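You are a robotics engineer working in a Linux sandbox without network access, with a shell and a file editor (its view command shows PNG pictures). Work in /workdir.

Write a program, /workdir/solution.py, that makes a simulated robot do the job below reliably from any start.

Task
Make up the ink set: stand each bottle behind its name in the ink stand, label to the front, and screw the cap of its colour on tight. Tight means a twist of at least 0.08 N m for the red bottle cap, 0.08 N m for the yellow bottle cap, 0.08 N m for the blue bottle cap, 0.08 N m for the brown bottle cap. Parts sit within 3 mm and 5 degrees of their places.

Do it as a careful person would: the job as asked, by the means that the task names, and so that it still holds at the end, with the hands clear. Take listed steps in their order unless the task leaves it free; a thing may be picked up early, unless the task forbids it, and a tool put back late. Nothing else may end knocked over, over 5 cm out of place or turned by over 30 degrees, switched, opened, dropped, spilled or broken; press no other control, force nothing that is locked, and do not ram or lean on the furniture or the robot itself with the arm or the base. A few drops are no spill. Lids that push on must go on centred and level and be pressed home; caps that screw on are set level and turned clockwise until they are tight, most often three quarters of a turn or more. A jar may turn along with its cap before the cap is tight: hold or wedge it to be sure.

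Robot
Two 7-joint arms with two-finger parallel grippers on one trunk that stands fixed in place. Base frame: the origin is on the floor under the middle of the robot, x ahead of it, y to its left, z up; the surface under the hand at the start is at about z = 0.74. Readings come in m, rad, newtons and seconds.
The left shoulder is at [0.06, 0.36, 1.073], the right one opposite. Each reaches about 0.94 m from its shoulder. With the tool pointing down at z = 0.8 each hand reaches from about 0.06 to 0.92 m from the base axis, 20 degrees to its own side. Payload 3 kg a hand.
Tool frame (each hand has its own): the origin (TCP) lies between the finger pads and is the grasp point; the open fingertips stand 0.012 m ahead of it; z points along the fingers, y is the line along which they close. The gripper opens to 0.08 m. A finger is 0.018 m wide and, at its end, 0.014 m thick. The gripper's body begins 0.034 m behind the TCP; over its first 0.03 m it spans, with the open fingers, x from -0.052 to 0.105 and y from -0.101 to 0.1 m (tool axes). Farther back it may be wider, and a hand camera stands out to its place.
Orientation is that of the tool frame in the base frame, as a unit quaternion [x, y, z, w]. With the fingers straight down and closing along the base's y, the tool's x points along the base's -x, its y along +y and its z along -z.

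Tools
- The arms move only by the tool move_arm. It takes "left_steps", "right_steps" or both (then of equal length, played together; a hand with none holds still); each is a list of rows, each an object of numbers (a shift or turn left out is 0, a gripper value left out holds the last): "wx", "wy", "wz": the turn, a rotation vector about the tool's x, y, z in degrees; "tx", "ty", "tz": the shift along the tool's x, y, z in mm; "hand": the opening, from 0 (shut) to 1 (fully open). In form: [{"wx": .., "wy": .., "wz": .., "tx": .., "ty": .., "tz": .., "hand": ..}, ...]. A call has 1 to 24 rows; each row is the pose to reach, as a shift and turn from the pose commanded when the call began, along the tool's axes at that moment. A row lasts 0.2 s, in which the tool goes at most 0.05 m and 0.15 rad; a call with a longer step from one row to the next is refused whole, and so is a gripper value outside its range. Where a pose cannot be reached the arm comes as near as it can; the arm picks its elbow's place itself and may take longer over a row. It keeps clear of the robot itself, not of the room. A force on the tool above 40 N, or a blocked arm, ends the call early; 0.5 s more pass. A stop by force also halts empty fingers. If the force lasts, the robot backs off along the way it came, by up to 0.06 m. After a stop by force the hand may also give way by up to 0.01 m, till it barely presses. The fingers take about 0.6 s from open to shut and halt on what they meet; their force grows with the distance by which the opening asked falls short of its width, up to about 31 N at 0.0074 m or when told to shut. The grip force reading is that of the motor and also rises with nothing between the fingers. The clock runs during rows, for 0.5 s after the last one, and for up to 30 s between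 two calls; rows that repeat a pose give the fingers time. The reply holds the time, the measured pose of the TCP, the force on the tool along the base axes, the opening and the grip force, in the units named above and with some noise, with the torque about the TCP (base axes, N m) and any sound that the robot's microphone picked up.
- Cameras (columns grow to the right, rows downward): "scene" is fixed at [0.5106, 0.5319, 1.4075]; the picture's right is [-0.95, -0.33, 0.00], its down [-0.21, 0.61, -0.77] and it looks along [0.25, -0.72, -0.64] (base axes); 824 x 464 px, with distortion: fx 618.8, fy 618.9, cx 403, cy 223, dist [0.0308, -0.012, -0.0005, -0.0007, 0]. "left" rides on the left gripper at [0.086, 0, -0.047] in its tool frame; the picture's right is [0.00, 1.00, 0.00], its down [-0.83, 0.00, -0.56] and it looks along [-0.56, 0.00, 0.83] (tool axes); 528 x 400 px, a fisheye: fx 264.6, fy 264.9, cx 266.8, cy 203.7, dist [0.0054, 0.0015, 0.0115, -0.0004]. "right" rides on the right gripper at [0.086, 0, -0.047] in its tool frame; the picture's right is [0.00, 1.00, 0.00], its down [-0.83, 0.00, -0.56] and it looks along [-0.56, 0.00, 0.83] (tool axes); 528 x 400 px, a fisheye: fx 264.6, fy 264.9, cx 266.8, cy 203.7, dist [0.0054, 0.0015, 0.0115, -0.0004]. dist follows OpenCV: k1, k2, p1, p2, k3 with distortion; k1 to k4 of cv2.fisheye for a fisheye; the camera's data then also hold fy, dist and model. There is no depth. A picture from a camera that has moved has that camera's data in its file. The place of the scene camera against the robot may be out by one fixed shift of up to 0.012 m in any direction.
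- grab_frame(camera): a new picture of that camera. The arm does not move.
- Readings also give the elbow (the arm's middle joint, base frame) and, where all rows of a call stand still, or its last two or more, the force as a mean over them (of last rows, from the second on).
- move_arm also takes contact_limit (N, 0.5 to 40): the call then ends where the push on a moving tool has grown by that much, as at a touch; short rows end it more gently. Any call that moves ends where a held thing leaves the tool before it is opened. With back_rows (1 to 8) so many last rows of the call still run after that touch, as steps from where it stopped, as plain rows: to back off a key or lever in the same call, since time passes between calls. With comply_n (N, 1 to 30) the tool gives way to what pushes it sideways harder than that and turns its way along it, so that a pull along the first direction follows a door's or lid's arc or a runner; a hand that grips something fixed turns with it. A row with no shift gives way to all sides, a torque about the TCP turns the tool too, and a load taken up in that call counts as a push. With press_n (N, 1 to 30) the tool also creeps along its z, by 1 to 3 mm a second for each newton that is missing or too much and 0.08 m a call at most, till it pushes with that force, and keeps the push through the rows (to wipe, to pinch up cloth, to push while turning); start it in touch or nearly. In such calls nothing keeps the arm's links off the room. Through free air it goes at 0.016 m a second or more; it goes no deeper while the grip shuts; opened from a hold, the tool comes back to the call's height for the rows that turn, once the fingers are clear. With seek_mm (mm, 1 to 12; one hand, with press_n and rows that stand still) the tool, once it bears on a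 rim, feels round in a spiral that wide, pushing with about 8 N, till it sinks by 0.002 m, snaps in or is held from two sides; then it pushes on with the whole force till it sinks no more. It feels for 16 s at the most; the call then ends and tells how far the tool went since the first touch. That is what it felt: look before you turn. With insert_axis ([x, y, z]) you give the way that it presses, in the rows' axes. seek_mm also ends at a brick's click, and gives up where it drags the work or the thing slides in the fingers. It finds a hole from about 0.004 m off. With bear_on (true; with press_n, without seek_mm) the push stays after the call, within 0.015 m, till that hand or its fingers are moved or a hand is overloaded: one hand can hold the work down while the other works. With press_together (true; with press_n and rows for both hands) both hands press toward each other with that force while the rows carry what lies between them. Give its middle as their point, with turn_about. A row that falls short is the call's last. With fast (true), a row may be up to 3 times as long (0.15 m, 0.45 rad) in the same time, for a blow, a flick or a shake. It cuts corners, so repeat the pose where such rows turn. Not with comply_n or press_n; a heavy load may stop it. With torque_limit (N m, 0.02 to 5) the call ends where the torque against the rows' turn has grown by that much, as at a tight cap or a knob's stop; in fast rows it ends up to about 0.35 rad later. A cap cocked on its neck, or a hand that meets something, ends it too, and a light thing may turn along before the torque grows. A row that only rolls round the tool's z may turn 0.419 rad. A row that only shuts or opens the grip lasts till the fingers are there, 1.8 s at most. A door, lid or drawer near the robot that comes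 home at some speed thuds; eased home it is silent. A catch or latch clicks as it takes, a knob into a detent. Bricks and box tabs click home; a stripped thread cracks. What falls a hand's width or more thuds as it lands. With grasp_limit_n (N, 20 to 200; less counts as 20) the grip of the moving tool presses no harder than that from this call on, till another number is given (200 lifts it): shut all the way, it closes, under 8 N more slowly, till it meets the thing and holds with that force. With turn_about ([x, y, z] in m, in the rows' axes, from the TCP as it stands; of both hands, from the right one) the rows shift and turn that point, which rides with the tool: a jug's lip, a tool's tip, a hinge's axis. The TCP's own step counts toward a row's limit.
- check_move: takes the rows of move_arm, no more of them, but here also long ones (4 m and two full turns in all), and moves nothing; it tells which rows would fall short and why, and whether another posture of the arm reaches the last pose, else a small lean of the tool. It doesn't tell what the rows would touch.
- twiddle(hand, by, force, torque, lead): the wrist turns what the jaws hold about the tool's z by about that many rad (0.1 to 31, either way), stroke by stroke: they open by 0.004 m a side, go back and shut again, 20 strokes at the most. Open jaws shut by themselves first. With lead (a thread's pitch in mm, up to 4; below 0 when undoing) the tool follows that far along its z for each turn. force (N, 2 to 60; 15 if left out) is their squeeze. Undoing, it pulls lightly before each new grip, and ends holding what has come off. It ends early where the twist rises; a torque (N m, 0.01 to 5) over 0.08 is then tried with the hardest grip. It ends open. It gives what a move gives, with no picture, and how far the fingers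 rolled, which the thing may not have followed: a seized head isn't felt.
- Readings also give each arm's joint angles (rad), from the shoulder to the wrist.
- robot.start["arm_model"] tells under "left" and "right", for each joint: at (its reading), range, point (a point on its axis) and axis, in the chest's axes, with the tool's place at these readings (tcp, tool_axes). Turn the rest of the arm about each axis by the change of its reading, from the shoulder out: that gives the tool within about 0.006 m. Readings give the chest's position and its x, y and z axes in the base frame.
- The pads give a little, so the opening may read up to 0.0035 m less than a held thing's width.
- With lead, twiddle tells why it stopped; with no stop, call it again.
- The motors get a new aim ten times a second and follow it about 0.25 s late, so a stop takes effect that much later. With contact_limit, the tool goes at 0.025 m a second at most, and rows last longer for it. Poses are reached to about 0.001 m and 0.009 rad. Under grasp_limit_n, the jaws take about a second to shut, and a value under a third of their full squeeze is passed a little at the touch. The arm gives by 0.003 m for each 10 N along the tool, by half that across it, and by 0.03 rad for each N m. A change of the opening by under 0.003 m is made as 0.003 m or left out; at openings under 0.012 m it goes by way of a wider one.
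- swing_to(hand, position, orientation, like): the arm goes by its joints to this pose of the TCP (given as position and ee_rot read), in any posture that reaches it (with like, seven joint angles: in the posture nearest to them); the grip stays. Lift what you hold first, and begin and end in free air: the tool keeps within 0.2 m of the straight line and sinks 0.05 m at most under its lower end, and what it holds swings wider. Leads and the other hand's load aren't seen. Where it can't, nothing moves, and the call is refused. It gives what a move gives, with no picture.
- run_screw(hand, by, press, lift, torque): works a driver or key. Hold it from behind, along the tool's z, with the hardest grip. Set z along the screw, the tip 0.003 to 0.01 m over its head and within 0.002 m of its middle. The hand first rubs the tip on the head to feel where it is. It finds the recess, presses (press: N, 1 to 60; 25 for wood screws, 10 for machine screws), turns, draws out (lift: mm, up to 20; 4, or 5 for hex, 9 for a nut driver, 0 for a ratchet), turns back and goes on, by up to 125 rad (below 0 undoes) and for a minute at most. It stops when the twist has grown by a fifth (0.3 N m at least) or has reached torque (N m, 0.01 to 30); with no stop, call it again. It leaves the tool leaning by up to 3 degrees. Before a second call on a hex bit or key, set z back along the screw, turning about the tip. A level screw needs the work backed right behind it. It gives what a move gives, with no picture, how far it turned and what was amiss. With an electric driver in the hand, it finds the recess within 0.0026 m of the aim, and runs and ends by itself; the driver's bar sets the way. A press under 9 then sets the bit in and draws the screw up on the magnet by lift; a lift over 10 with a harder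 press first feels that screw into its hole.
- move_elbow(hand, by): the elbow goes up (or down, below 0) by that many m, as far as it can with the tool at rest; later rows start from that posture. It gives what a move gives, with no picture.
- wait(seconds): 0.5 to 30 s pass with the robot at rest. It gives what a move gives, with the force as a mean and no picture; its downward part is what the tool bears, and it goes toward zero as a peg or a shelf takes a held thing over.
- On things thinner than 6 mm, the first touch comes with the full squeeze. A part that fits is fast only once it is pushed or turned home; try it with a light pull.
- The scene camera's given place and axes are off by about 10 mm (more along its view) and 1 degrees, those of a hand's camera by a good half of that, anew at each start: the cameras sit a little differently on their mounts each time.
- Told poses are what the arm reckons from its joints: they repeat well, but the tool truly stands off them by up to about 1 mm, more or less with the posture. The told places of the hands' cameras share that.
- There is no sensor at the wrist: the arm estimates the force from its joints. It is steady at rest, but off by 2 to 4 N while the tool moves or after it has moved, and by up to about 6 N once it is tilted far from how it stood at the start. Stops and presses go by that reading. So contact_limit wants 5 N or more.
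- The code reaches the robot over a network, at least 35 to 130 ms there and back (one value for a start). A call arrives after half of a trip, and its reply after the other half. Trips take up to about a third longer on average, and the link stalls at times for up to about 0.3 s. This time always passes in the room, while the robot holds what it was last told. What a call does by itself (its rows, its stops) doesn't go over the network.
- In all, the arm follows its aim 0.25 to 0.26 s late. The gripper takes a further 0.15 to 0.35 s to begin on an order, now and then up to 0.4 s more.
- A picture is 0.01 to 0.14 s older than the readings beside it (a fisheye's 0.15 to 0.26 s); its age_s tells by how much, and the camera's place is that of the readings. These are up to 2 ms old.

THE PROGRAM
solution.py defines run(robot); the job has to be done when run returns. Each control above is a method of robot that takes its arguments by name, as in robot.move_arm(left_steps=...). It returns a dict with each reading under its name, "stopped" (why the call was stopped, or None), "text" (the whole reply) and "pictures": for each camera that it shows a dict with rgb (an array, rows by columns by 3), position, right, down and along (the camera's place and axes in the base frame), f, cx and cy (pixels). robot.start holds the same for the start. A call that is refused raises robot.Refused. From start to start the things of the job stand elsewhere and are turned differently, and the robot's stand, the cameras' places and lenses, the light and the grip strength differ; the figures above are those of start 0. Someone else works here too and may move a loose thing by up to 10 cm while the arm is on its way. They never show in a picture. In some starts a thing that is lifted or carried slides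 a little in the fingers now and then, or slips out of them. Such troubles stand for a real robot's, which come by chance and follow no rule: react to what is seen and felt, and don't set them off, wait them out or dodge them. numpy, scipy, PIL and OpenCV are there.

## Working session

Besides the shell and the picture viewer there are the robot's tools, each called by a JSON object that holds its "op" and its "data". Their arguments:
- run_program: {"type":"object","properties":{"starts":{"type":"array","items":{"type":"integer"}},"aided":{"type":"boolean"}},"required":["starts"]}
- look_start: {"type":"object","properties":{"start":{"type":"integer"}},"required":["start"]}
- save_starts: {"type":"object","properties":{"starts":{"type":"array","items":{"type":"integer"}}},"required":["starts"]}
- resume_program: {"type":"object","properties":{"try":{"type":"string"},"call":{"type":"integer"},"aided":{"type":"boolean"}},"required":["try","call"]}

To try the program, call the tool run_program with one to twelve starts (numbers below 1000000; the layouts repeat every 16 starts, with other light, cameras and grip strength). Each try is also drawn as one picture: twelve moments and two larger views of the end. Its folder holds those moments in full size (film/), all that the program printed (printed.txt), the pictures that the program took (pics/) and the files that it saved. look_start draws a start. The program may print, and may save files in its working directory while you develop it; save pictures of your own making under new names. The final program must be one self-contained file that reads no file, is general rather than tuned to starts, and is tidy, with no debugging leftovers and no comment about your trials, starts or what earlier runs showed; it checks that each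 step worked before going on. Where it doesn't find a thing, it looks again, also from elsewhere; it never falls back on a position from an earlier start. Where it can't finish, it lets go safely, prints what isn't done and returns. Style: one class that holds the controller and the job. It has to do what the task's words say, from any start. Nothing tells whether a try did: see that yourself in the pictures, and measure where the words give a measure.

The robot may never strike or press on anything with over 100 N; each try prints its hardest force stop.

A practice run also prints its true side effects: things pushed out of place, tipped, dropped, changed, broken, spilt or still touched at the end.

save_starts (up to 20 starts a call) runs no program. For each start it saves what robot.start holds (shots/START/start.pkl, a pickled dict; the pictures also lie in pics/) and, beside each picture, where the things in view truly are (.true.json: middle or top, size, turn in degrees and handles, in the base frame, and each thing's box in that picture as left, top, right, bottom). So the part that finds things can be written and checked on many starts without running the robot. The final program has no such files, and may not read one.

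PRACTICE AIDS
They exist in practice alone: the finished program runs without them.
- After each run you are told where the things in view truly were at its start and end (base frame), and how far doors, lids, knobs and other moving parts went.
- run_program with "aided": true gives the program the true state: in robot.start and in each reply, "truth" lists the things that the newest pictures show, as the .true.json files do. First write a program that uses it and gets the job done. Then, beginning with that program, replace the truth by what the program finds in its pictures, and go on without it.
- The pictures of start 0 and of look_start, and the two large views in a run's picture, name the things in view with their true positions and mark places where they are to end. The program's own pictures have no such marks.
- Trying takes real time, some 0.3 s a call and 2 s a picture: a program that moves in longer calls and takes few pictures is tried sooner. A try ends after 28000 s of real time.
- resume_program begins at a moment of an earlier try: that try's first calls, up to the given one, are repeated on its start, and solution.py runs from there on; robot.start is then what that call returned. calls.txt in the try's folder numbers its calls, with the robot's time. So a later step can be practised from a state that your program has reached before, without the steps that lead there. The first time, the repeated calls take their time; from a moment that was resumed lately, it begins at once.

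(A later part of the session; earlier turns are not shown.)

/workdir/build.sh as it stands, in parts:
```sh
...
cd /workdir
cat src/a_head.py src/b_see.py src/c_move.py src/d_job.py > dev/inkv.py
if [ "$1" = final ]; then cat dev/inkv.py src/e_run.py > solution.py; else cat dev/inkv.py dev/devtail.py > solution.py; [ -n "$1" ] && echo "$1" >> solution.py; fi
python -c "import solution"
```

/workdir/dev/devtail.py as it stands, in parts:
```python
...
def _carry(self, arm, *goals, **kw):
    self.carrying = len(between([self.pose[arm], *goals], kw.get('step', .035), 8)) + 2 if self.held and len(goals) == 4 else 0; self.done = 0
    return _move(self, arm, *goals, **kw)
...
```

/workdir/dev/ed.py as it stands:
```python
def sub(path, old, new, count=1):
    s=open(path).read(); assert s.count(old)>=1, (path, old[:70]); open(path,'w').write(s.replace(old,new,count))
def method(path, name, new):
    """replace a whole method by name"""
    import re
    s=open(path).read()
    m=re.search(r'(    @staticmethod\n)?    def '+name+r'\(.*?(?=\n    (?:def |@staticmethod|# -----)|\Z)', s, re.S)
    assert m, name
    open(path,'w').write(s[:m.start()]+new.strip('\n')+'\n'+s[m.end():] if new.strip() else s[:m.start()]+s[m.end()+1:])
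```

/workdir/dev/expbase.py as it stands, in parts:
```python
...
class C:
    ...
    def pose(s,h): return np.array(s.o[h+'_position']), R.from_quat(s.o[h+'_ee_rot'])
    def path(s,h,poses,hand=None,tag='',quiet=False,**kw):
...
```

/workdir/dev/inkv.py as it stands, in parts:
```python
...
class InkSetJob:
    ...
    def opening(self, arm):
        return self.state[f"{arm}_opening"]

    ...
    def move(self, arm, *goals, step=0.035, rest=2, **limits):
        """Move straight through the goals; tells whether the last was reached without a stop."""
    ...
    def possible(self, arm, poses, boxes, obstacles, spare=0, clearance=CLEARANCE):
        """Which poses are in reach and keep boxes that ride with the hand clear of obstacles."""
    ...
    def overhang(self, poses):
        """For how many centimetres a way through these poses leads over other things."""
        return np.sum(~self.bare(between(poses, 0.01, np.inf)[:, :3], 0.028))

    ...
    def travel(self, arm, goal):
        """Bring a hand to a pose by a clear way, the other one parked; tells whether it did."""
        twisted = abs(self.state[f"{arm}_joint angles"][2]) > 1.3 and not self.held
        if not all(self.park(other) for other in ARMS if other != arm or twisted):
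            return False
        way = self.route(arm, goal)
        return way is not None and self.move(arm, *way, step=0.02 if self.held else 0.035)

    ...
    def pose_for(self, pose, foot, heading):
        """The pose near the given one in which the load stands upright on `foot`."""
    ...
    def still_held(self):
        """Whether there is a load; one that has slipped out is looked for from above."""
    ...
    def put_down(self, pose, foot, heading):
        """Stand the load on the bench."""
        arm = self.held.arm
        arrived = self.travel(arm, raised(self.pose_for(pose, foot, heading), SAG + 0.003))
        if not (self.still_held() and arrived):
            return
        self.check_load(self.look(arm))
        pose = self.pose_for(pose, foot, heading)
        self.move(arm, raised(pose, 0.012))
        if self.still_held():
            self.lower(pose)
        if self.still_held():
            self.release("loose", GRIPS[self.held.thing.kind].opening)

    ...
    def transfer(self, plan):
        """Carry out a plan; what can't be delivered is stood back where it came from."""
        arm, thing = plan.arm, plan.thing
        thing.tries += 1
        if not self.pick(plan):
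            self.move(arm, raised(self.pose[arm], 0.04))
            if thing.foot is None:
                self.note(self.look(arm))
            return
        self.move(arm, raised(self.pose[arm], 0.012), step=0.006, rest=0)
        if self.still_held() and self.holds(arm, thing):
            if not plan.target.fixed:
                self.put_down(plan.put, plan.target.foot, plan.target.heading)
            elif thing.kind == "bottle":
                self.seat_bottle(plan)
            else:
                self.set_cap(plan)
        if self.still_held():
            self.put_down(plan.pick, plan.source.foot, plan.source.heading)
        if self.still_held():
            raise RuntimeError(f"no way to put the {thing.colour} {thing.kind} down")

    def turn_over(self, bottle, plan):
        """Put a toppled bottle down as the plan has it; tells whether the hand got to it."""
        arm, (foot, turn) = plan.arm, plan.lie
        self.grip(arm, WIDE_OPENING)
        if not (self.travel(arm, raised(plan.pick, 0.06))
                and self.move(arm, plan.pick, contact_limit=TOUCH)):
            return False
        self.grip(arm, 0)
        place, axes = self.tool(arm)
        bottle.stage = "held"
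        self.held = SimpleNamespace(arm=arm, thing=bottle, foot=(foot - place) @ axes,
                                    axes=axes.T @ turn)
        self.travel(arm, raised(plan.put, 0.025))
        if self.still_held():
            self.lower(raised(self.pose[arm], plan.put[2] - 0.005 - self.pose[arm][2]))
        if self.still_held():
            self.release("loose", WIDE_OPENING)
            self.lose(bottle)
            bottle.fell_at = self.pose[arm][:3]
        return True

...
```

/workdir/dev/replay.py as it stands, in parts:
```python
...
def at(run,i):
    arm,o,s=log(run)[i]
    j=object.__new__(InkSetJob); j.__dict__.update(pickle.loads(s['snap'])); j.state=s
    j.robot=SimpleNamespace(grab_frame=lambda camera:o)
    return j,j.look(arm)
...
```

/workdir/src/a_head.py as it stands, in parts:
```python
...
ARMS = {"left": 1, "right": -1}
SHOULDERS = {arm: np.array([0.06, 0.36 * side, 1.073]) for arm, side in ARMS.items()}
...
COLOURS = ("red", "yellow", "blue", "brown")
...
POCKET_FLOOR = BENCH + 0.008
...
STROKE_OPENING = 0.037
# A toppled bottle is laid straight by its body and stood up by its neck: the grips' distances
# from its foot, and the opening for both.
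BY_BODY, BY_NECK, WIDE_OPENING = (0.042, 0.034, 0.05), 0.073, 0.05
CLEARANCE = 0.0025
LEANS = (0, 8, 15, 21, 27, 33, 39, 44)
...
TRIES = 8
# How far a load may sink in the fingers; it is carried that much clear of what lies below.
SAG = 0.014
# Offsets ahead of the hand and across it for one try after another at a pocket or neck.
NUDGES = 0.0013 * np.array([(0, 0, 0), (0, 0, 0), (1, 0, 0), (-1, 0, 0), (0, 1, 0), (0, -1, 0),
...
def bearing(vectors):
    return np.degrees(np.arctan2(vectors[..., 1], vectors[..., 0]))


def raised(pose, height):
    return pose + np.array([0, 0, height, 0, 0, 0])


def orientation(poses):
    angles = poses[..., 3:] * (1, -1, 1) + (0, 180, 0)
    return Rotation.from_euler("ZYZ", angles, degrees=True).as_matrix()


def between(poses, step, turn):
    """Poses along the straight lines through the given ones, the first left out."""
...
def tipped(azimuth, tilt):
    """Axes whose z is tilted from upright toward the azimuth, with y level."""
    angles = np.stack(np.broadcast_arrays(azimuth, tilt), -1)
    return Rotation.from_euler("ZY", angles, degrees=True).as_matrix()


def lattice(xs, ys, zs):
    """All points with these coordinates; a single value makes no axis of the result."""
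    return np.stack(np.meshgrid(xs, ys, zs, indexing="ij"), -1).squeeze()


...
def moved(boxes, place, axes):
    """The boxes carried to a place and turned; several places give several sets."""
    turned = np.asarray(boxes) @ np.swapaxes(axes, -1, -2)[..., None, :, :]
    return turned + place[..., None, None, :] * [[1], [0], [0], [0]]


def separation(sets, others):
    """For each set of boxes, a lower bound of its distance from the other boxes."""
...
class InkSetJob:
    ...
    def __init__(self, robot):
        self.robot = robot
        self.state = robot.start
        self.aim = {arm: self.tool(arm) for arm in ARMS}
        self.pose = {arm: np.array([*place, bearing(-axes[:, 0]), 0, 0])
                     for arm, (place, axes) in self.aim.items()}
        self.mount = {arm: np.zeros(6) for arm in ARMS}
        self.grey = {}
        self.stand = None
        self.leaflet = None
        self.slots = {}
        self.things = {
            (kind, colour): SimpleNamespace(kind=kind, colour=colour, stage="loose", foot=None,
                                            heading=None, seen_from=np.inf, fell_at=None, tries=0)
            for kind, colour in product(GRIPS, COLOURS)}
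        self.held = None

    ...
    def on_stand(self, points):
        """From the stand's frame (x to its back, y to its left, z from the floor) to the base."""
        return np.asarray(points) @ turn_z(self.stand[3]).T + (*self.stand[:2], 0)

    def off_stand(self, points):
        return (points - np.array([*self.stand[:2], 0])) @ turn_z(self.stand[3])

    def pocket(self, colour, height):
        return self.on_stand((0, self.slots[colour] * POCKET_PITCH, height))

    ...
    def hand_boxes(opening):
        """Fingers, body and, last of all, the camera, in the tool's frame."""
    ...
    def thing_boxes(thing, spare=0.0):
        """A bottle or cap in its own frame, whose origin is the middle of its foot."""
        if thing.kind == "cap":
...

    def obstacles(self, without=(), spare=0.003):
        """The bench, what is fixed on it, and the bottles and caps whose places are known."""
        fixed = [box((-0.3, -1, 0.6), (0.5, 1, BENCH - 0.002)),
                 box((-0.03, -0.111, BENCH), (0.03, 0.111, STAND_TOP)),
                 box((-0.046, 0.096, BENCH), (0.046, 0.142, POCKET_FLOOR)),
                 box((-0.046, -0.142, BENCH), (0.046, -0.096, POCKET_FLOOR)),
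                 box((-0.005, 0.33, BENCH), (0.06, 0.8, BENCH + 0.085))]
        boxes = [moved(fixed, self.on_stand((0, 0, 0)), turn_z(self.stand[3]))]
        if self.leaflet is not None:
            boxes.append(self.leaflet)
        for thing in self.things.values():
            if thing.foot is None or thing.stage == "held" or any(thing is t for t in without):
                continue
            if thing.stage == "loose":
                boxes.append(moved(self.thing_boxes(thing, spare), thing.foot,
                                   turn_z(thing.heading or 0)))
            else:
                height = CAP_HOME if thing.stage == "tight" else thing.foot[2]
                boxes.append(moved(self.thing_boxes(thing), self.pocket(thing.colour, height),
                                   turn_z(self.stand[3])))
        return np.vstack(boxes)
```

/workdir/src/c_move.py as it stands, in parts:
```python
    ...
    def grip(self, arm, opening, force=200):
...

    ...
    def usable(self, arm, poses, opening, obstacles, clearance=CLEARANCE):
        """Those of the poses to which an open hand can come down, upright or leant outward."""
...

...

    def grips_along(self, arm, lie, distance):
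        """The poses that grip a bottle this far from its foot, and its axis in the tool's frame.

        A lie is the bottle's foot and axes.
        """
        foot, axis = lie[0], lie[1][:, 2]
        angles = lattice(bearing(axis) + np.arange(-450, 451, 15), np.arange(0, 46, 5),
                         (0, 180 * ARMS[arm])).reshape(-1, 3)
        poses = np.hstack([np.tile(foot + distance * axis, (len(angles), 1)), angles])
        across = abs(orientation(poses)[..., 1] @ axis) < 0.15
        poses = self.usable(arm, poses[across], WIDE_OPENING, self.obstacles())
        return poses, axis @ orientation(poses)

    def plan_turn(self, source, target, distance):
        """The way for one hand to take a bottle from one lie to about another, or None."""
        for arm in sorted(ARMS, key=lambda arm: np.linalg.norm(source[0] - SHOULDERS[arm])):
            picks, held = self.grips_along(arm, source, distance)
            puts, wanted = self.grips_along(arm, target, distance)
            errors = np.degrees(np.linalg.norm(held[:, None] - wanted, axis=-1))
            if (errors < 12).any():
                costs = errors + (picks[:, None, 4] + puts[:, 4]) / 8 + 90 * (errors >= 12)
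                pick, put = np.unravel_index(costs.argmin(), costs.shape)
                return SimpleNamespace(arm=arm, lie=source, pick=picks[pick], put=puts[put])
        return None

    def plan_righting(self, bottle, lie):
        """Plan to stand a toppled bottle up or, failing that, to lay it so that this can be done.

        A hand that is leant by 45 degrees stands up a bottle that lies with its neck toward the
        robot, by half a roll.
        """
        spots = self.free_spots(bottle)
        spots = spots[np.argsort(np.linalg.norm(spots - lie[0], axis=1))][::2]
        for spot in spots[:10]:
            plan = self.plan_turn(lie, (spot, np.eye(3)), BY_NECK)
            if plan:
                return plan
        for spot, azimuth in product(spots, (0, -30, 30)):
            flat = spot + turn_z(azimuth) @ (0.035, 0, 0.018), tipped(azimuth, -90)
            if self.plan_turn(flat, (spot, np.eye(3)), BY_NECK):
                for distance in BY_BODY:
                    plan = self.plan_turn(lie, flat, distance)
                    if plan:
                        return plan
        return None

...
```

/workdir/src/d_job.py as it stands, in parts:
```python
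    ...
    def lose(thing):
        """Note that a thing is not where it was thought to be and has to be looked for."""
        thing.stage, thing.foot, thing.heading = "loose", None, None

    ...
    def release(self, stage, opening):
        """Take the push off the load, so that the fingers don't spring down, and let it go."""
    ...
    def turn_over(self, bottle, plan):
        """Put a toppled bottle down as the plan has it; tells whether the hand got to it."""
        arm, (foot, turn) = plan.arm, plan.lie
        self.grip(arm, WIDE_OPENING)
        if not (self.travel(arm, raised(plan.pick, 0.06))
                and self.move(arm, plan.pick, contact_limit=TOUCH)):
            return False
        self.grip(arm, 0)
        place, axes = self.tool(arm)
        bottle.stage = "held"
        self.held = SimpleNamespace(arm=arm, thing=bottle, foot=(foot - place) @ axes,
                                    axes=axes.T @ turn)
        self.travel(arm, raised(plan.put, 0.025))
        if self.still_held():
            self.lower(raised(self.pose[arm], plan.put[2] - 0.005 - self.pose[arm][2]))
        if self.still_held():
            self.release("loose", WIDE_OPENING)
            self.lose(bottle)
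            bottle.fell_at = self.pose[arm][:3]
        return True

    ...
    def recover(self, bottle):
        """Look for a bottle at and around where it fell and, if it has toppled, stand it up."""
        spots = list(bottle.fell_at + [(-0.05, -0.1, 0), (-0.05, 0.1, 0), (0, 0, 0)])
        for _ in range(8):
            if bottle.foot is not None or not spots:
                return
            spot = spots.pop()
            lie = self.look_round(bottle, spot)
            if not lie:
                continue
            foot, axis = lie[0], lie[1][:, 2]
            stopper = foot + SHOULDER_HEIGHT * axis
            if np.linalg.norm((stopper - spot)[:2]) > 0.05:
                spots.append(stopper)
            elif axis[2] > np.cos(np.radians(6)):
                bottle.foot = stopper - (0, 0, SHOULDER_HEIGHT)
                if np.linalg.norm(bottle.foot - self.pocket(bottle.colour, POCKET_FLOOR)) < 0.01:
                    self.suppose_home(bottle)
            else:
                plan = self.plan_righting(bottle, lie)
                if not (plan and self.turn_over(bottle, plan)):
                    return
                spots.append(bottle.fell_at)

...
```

```bash
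cd /workdir && python - <<'E'
import sys; sys.path.insert(0,'dev')
from ed import *
sub('src/a_head.py','''# A toppled bottle is laid straight by its body and stood up by its neck: the grips' distances
# from its foot, and the opening for both.
BY_BODY, BY_NECK, WIDE_OPENING = (0.042, 0.034, 0.05), 0.073, 0.05
''','''# A toppled bottle is laid straight by its sides or its ends and stood up by its neck. For each
# grip: its distance from the foot, its opening, and the angle between jaws and bottle.
BY_BODY = ((0.042, 0.05, 90), (0.034, 0.05, 90), (0.05, 0.05, 90), (0.035, 0.08, 0))
BY_NECK = (0.073, 0.05, 90)
''')
sub('src/a_head.py','''            (kind, colour): SimpleNamespace(kind=kind, colour=colour, stage="loose", foot=None,
                                            heading=None, seen_from=np.inf, fell_at=None, tries=0)
''','''            (kind, colour): SimpleNamespace(
                kind=kind, colour=colour, stage="loose", foot=None, heading=None, seen_from=np.inf,
                fell_at=None, lie=None, tries=0)
''')
sub('src/a_head.py','''            if thing.foot is None or thing.stage == "held" or any(thing is t for t in without):
                continue
            if thing.stage == "loose":
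''','''            if thing.stage == "held" or any(thing is other for other in without):
                continue
            if thing.stage == "loose" and thing.lie:
                boxes.append(moved(self.thing_boxes(thing, spare), *thing.lie))
            if thing.foot is None:
                continue
            if thing.stage == "loose":
''')
method('src/c_move.py','grips_along','''
    def grips_along(self, arm, lie, grip):
        """The poses for a grip on a bottle, and for each the bottle's axis in the tool's frame.

        A lie is the bottle's foot and axes.
        """
        (distance, opening, angle), foot, axis = grip, lie[0], lie[1][:, 2]
        angles = lattice(bearing(axis) + np.arange(-450, 451, 15), np.arange(0, 46, 5),
                         (0, 180 * ARMS[arm])).reshape(-1, 3)
        poses = np.hstack([np.tile(foot + distance * axis, (len(angles), 1)), angles])
        skew = np.degrees(np.arccos(np.minimum(abs(orientation(poses)[..., 1] @ axis), 1))) - angle
        poses = self.usable(arm, poses[abs(skew) < 9], opening, self.obstacles())
        return poses, axis @ orientation(poses)
''')
method('src/c_move.py','plan_turn','''
    def plan_turn(self, source, target, grip):
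        """The way for one hand to take a bottle from one lie to about another, or None."""
        for arm in sorted(ARMS, key=lambda arm: np.linalg.norm(source[0] - SHOULDERS[arm])):
            picks, held = self.grips_along(arm, source, grip)
            puts, wanted = self.grips_along(arm, target, grip)
            errors = np.degrees(np.linalg.norm(held[:, None] - wanted, axis=-1))
            if (errors < 12).any():
                costs = errors + (picks[:, None, 4] + puts[:, 4]) / 8 + 90 * (errors >= 12)
                pick, put = np.unravel_index(costs.argmin(), costs.shape)
                return SimpleNamespace(arm=arm, lie=source, opening=grip[1], pick=picks[pick],
                                       put=puts[put])
        return None
''')
sub('src/c_move.py','''                for distance in BY_BODY:
                    plan = self.plan_turn(lie, flat, distance)''','''                for grip in BY_BODY:
                    plan = self.plan_turn(lie, flat, grip)''')
sub('src/d_job.py','self.grip(arm, WIDE_OPENING)','self.grip(arm, plan.opening)')
sub('src/d_job.py','self.release("loose", WIDE_OPENING)','self.release("loose", plan.opening)')
sub('src/d_job.py','''                if not (plan and self.turn_over(bottle, plan)):
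                    return''','''                if not (plan and self.turn_over(bottle, plan)):
                    bottle.lie = lie
                    return''')
sub('src/d_job.py','thing.stage, thing.foot, thing.heading = "loose", None, None','thing.stage, thing.foot, thing.heading, thing.lie = "loose", None, None, None')
E
./build.sh; cat > dev/t31.py <<'E'
import sys,time; sys.path.insert(0,'dev')
from replay import *
rng=np.random.default_rng(int(sys.argv[1])); res=[]
runs=['030_start319','030_start300','030_start320','030_start317','030_start312','030_start321','030_start318']
for run in runs:
  j0,v=at(run,14); snap=pickle.dumps({k:x for k,x in j0.__dict__.items() if k not in('robot','state')})
  for n in range(int(sys.argv[2])):
    j=object.__new__(InkSetJob); j.__dict__.update(pickle.loads(snap)); j.state=j0.state; j.held=None
    col=COLOURS[rng.integers(4)]
    for c in COLOURS:
        b=j.things['bottle',c]; b.stage='placed'; b.foot=j.pocket(c,POCKET_FLOOR); b.heading=j.stand[3]
    b=j.things['bottle',col]; j.lose(b)
    while True:
        c=j.on_stand((rng.uniform(-.19,-.04),rng.uniform(-.12,.25),.758)); az=rng.uniform(-180,180); ax=tipped(az,90); lie=(c-.035*ax[:,2],ax)
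        b.heading=0; s=separation(moved(j.thing_boxes(b),lie[0]+(0,0,.002),ax)[None],j.obstacles())[0]; b.heading=None
        if s>0: break
    t=time.time(); p=j.plan_righting(b,lie); res.append(p is not None)
    print(run[-3:],(j.off_stand(c)[:2]*1000).round(),round(az),p and (p.arm,p.opening,p.pick[3:],p.put[3:]),f'{time.time()-t:.1f}')
print(np.mean(res))
E
python dev/t31.py 0 8
```

```text
Traceback (most recent call last):
  File "/workdir/dev/t31.py", line 6, in <module>
    j0,v=at(run,14); snap=pickle.dumps({k:x for k,x in j0.__dict__.items() if k not in('robot','state')})
         ~~^^^^^^^^
  File "/workdir/dev/replay.py", line 13, in at
    return j,j.look(arm)
             ~~~~~~^^^^^
  File "/workdir/dev/inkv.py", line 320, in look
    self.balance(view)
    ~~~~~~~~~~~~^^^^^^
  File "/workdir/dev/inkv.py", line 327, in balance
    spots = spots[self.visible(view, spots, self.obstacles())]
                                            ~~~~~~~~~~~~~~^^
  File "/workdir/dev/inkv.py", line 295, in obstacles
    if thing.stage == "loose" and thing.lie:
                                  ^^^^^^^^^
AttributeError: 'types.SimpleNamespace' object has no attribute 'lie'
```

```bash
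cd /workdir && python - <<'E'
import sys; sys.path.insert(0,'dev')
from ed import *
sub('dev/replay.py',"    j.robot=SimpleNamespace","    for t in j.things.values(): t.__dict__.setdefault('lie',None)\n    j.robot=SimpleNamespace")
E
python dev/t31.py 0 8
```

```text
319 [-68. 218.] 38 ('left', 0.05, array([38.39,  0.  ,  0.  ]), array([-180.,    0.,    0.])) 0.5
319 [-81.  81.] 157 ('left', 0.05, array([-23.37,  35.  , 180.  ]), array([-60.,  45.,   0.])) 0.0
319 [-190.  197.] -168 ('left', 0.05, array([12.09, 35.  ,  0.  ]), array([ 15.,  45., 180.])) 0.0
319 [-81. -55.] 131 None 8.5
319 [-145.   36.] -170 ('left', 0.05, array([ 10.2,  45. , 180. ]), array([-90.,  45.,   0.])) 0.0
319 [-171.  128.] 53 ('left', 0.05, array([52.99,  0.  ,  0.  ]), array([-180.,    0.,    0.])) 0.5
319 [-132.  249.] 173 ('left', 0.05, array([-6.9,  0. ,  0. ]), array([0., 0., 0.])) 0.4
319 [-87. 121.] 68 ('left', 0.08, array([-22.16,  20.  , 180.  ]), array([-90.,   0.,   0.])) 1.3
300 [-170.  147.] 9 ('left', 0.05, array([-170.87,    0.  ,    0.  ]), array([0., 0., 0.])) 0.4
300 [-143.   60.] 140 ('left', 0.05, array([-39.78,   0.  ,   0.  ]), array([0., 0., 0.])) 0.4
300 [-136.   91.] -64 ('left', 0.05, array([-64.13,   0.  ,   0.  ]), array([-180.,    0.,    0.])) 0.4
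300 [-101.    5.] -39 None 7.9
300 [-156.  111.] -150 ('left', 0.05, array([ 30.25,  45.  , 180.  ]), array([-75.,  45.,   0.])) 0.0
300 [-65. 171.] -94 ('left', 0.05, array([86.17,  0.  ,  0.  ]), array([0., 0., 0.])) 0.3
300 [-181.    4.] -126 ('left', 0.05, array([-125.9,    0. ,    0. ]), array([-180.,    0.,    0.])) 0.5
300 [-122.  175.] -97 ('left', 0.05, array([83.03,  0.  ,  0.  ]), array([0., 0., 0.])) 0.3
320 [-103.   -9.] 62 ('right', 0.08, array([-28.08,  20.  ,   0.  ]), array([90.,  0.,  0.])) 0.5
320 [-160.  229.] -49 ('left', 0.05, array([131.44,   0.  , 180.  ]), array([-180.,    0.,    0.])) 0.5
320 [-96. 223.] -21 ('left', 0.05, array([-201.46,    0.  ,    0.  ]), array([0., 0., 0.])) 0.4
320 [-97. 248.] 162 ('left', 0.05, array([-18.38,  40.  , 180.  ]), array([-60.,  45.,   0.])) 0.0
320 [-76.  64.] 11 ('right', 0.05, array([  10.55,    5.  , -180.  ]), array([0., 0., 0.])) 0.5
320 [-72.  33.] 84 ('right', 0.08, array([-5.59, 15.  ,  0.  ]), array([-120.,    0., -180.])) 1.4
320 [-51. 238.] -175 ('left', 0.05, array([  5.29,  45.  , 180.  ]), array([-75.,  45.,   0.])) 0.0
320 [-60. 243.] 165 ('left', 0.05, array([-15.4,  40. , 180. ]), array([-60.,  45.,   0.])) 0.0
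317 [-44. 209.] 116 ('left', 0.05, array([116.05,   0.  , 180.  ]), array([180.,   0., 180.])) 0.4
317 [-124.  224.] -165 ('right', 0.05, array([  14.58,   45.  , -180.  ]), array([30., 45.,  0.])) 0.0
317 [-188.  160.] 5 ('left', 0.05, array([-175.41,    0.  ,    0.  ]), array([0., 0., 0.])) 0.5
317 [-180.    7.] -25 ('left', 0.05, array([-205.09,    0.  ,    0.  ]), array([0., 0., 0.])) 0.5
317 [-147.   97.] 19 ('left', 0.05, array([19.47,  0.  ,  0.  ]), array([-180.,    0.,    0.])) 0.5
317 [-69.  87.] -76 ('left', 0.08, array([13.83, 25.  ,  0.  ]), array([ 90.,   0., 180.])) 1.0
317 [-135.   84.] 34 ('left', 0.05, array([33.81,  0.  ,  0.  ]), array([-180.,    0.,    0.])) 0.5
317 [-128.  187.] -176 ('right', 0.05, array([   3.58,   45.  , -180.  ]), array([30., 45.,  0.])) 0.0
312 [-178.  121.] -81 ('left', 0.05, array([-81.41,   0.  ,   0.  ]), array([-180.,    0.,    0.])) 0.5
312 [-85. 229.] -134 ('left', 0.05, array([ 45.65,  45.  , 180.  ]), array([30., 45.,  0.])) 0.0
312 [-181.   21.] -25 ('left', 0.05, array([-25.28,   0.  ,   0.  ]), array([-180.,    0.,    0.])) 0.5
312 [-117.  241.] 99 ('left', 0.05, array([-80.75,   0.  ,   0.  ]), array([0., 0., 0.])) 0.3
312 [-150.  199.] 137 ('left', 0.05, array([-42.73,   0.  ,   0.  ]), array([0., 0., 0.])) 0.4
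312 [-113.    7.] 178 ('left', 0.05, array([ -1.83,  45.  , 180.  ]), array([-30.,  45.,   0.])) 0.0
312 [-163.  206.] 112 ('left', 0.05, array([-67.56,   0.  ,   0.  ]), array([180.,   0., 180.])) 0.4
312 [-90. 235.] 153 ('left', 0.05, array([-26.74,   0.  ,   0.  ]), array([0., 0., 0.])) 0.4
321 [-89. 144.] -120 ('left', 0.08, array([150.14,   0.  , 180.  ]), array([ 90.,   0., 180.])) 0.6
321 [-131.  217.] 22 ('left', 0.05, array([-157.9,    0. ,    0. ]), array([0., 0., 0.])) 0.5
321 [-161.   75.] 8 ('right', 0.05, array([188.44,   0.  ,   0.  ]), array([0., 0., 0.])) 0.5
321 [-177.  243.] 26 ('left', 0.05, array([-154.3,    0. ,    0. ]), array([0., 0., 0.])) 0.6
321 [-74. 242.] 32 ('left', 0.05, array([-147.65,    0.  ,    0.  ]), array([0., 0., 0.])) 0.5
321 [-142.  -51.] 62 ('right', 0.05, array([-117.89,    0.  , -180.  ]), array([180.,   0.,   0.])) 0.5
321 [-103.  103.] 166 ('left', 0.05, array([-13.53,  35.  , 180.  ]), array([-60.,  45.,   0.])) 0.0
321 [-179.   65.] 88 ('right', 0.05, array([ -92.12,    0.  , -180.  ]), array([180.,   0.,   0.])) 0.5
318 [-177.   26.] 134 ('left', 0.05, array([-45.53,  35.  , 180.  ]), array([-60.,  45.,   0.])) 0.1
318 [-119.  218.] 96 ('left', 0.05, array([-84.27,   0.  ,   0.  ]), array([0., 0., 0.])) 0.5
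318 [-165.  129.] -66 ('left', 0.05, array([-65.51,   0.  ,   0.  ]), array([-180.,    0.,    0.])) 0.5
318 [-83.  50.] 3 ('right', 0.05, array([2.69, 5.  , 0.  ]), array([   0.,    5., -180.])) 0.5
318 [-176.   94.] -109 ('left', 0.05, array([71.,  0.,  0.]), array([0., 0., 0.])) 0.5
318 [-69.  61.] 176 ('right', 0.05, array([  -4.07,   45.  , -180.  ]), array([-15.,  45.,   0.])) 0.0
318 [-46. 176.] -7 ('left', 0.08, array([83.25,  0.  ,  0.  ]), array([-90.,   0.,   0.])) 0.5
318 [-133.    0.] 178 ('right', 0.05, array([  -2.15,   45.  , -180.  ]), array([-15.,  45.,   0.])) 0.0
0.9642857142857143
```

```bash
cd /workdir && python - <<'E'
import sys; sys.path.insert(0,'dev')
from ed import *
sub('src/a_head.py','''# How far a load may sink in the fingers; it is carried that much clear of what lies below.
SAG = 0.014
''','''# How far a load may sink in the fingers, and how high it is carried over the bench.
SAG, LIFT = 0.014, 0.017
''')
method('src/c_move.py','route','''
    def keep_low(self, arm, way, boxes, obstacles):
        """Poses along a way that stay as low as the hand is till they come near something."""
        high = np.vstack([way[0], between(way, 0.012, 5)])
        low = high.copy()
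        low[:, 2] = self.pose[arm][2]
        last = max(np.cumprod(self.possible(arm, low, boxes, obstacles)).sum() - 2, 0)
        return *low[:last + 1], *high[last:]

    def route(self, arm, goal):
        """The lowest clear way to a pose (up, across and down), or None.

        Once all bottles are found, a load is kept over the bare bench and close to it as far as
        it can be, so that it stays upright if it slips out.
        """
        boxes, obstacles = self.hand_boxes(self.opening(arm)), self.obstacles(spare=0.005)
        if self.held:
            feet = self.held.foot - np.outer((0, SAG - CLEARANCE), self.held.axes[:, 2])
            load = moved(self.thing_boxes(self.held.thing), feet, self.held.axes)
            boxes = np.vstack([boxes, *load])
        start = self.pose[arm]
        skim = self.held and all(thing.foot is not None for thing in self.things.values()
                                 if thing.kind == "bottle" and thing.stage == "loose")
        lowest = max(start[2], goal[2]) if skim else 0.865 + 0.03 * bool(self.held)
        detours = lattice(*[np.linspace(-0.12, 0.12, 7)] * 2, 0).reshape(-1, 3)
        detours = np.pad(detours[np.argsort(np.linalg.norm(detours, axis=1))], ((0, 0), (0, 3)))
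        for height in lowest + np.array([0, 0.02, 0.045, 0.07, 0.12]):
            up, over = (raised(end, max(height - end[2], 0)) for end in (start, goal))
            if not self.possible(arm, np.array([up, over]), boxes, obstacles).all():
                continue
            middles = (up + over) / 2 + detours
            middles = middles[self.possible(arm, middles, boxes, obstacles)]
            if self.held:
                middles = sorted(middles, key=lambda middle: self.overhang([up, middle, over]))
            for middle in middles:
                way = up, middle, over
                if self.possible(arm, between(way, 0.012, 5), boxes, obstacles).all():
                    return *(self.keep_low(arm, way, boxes, obstacles) if skim else way), goal
        return None
''')
sub('src/d_job.py','self.pose_for(pose, foot, heading), SAG + 0.003))','self.pose_for(pose, foot, heading), LIFT))')
sub('src/d_job.py','self.move(arm, raised(self.pose[arm], 0.012), step=0.006, rest=0)','self.move(arm, raised(self.pose[arm], LIFT), step=0.006, rest=0)')
sub('src/d_job.py','''        self.travel(arm, raised(plan.put, 0.025))
        if self.still_held():''','''        self.move(arm, raised(plan.pick, 0.025), step=0.006, rest=0)
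        if self.still_held():
            self.travel(arm, raised(plan.put, 0.025))
        if self.still_held():''')
sub('dev/devtail.py',"if self.held and len(goals) == 4 else 0","if self.held and kw.get('step') == 0.02 else 0")
E
./build.sh; awk 'length>100' dev/inkv.py; grep -n "SAG" src/*.py
```

```text
src/a_head.py:66:SAG, LIFT = 0.014, 0.017
src/c_move.py:128:            feet = self.held.foot - np.outer((0, SAG - CLEARANCE), self.held.axes[:, 2])
src/d_job.py:134:                                rises=np.linspace(0, -SAG, 6))
src/d_job.py:222:        if not self.travel(arm, raised(pose, depth + SAG + 0.002)):
```

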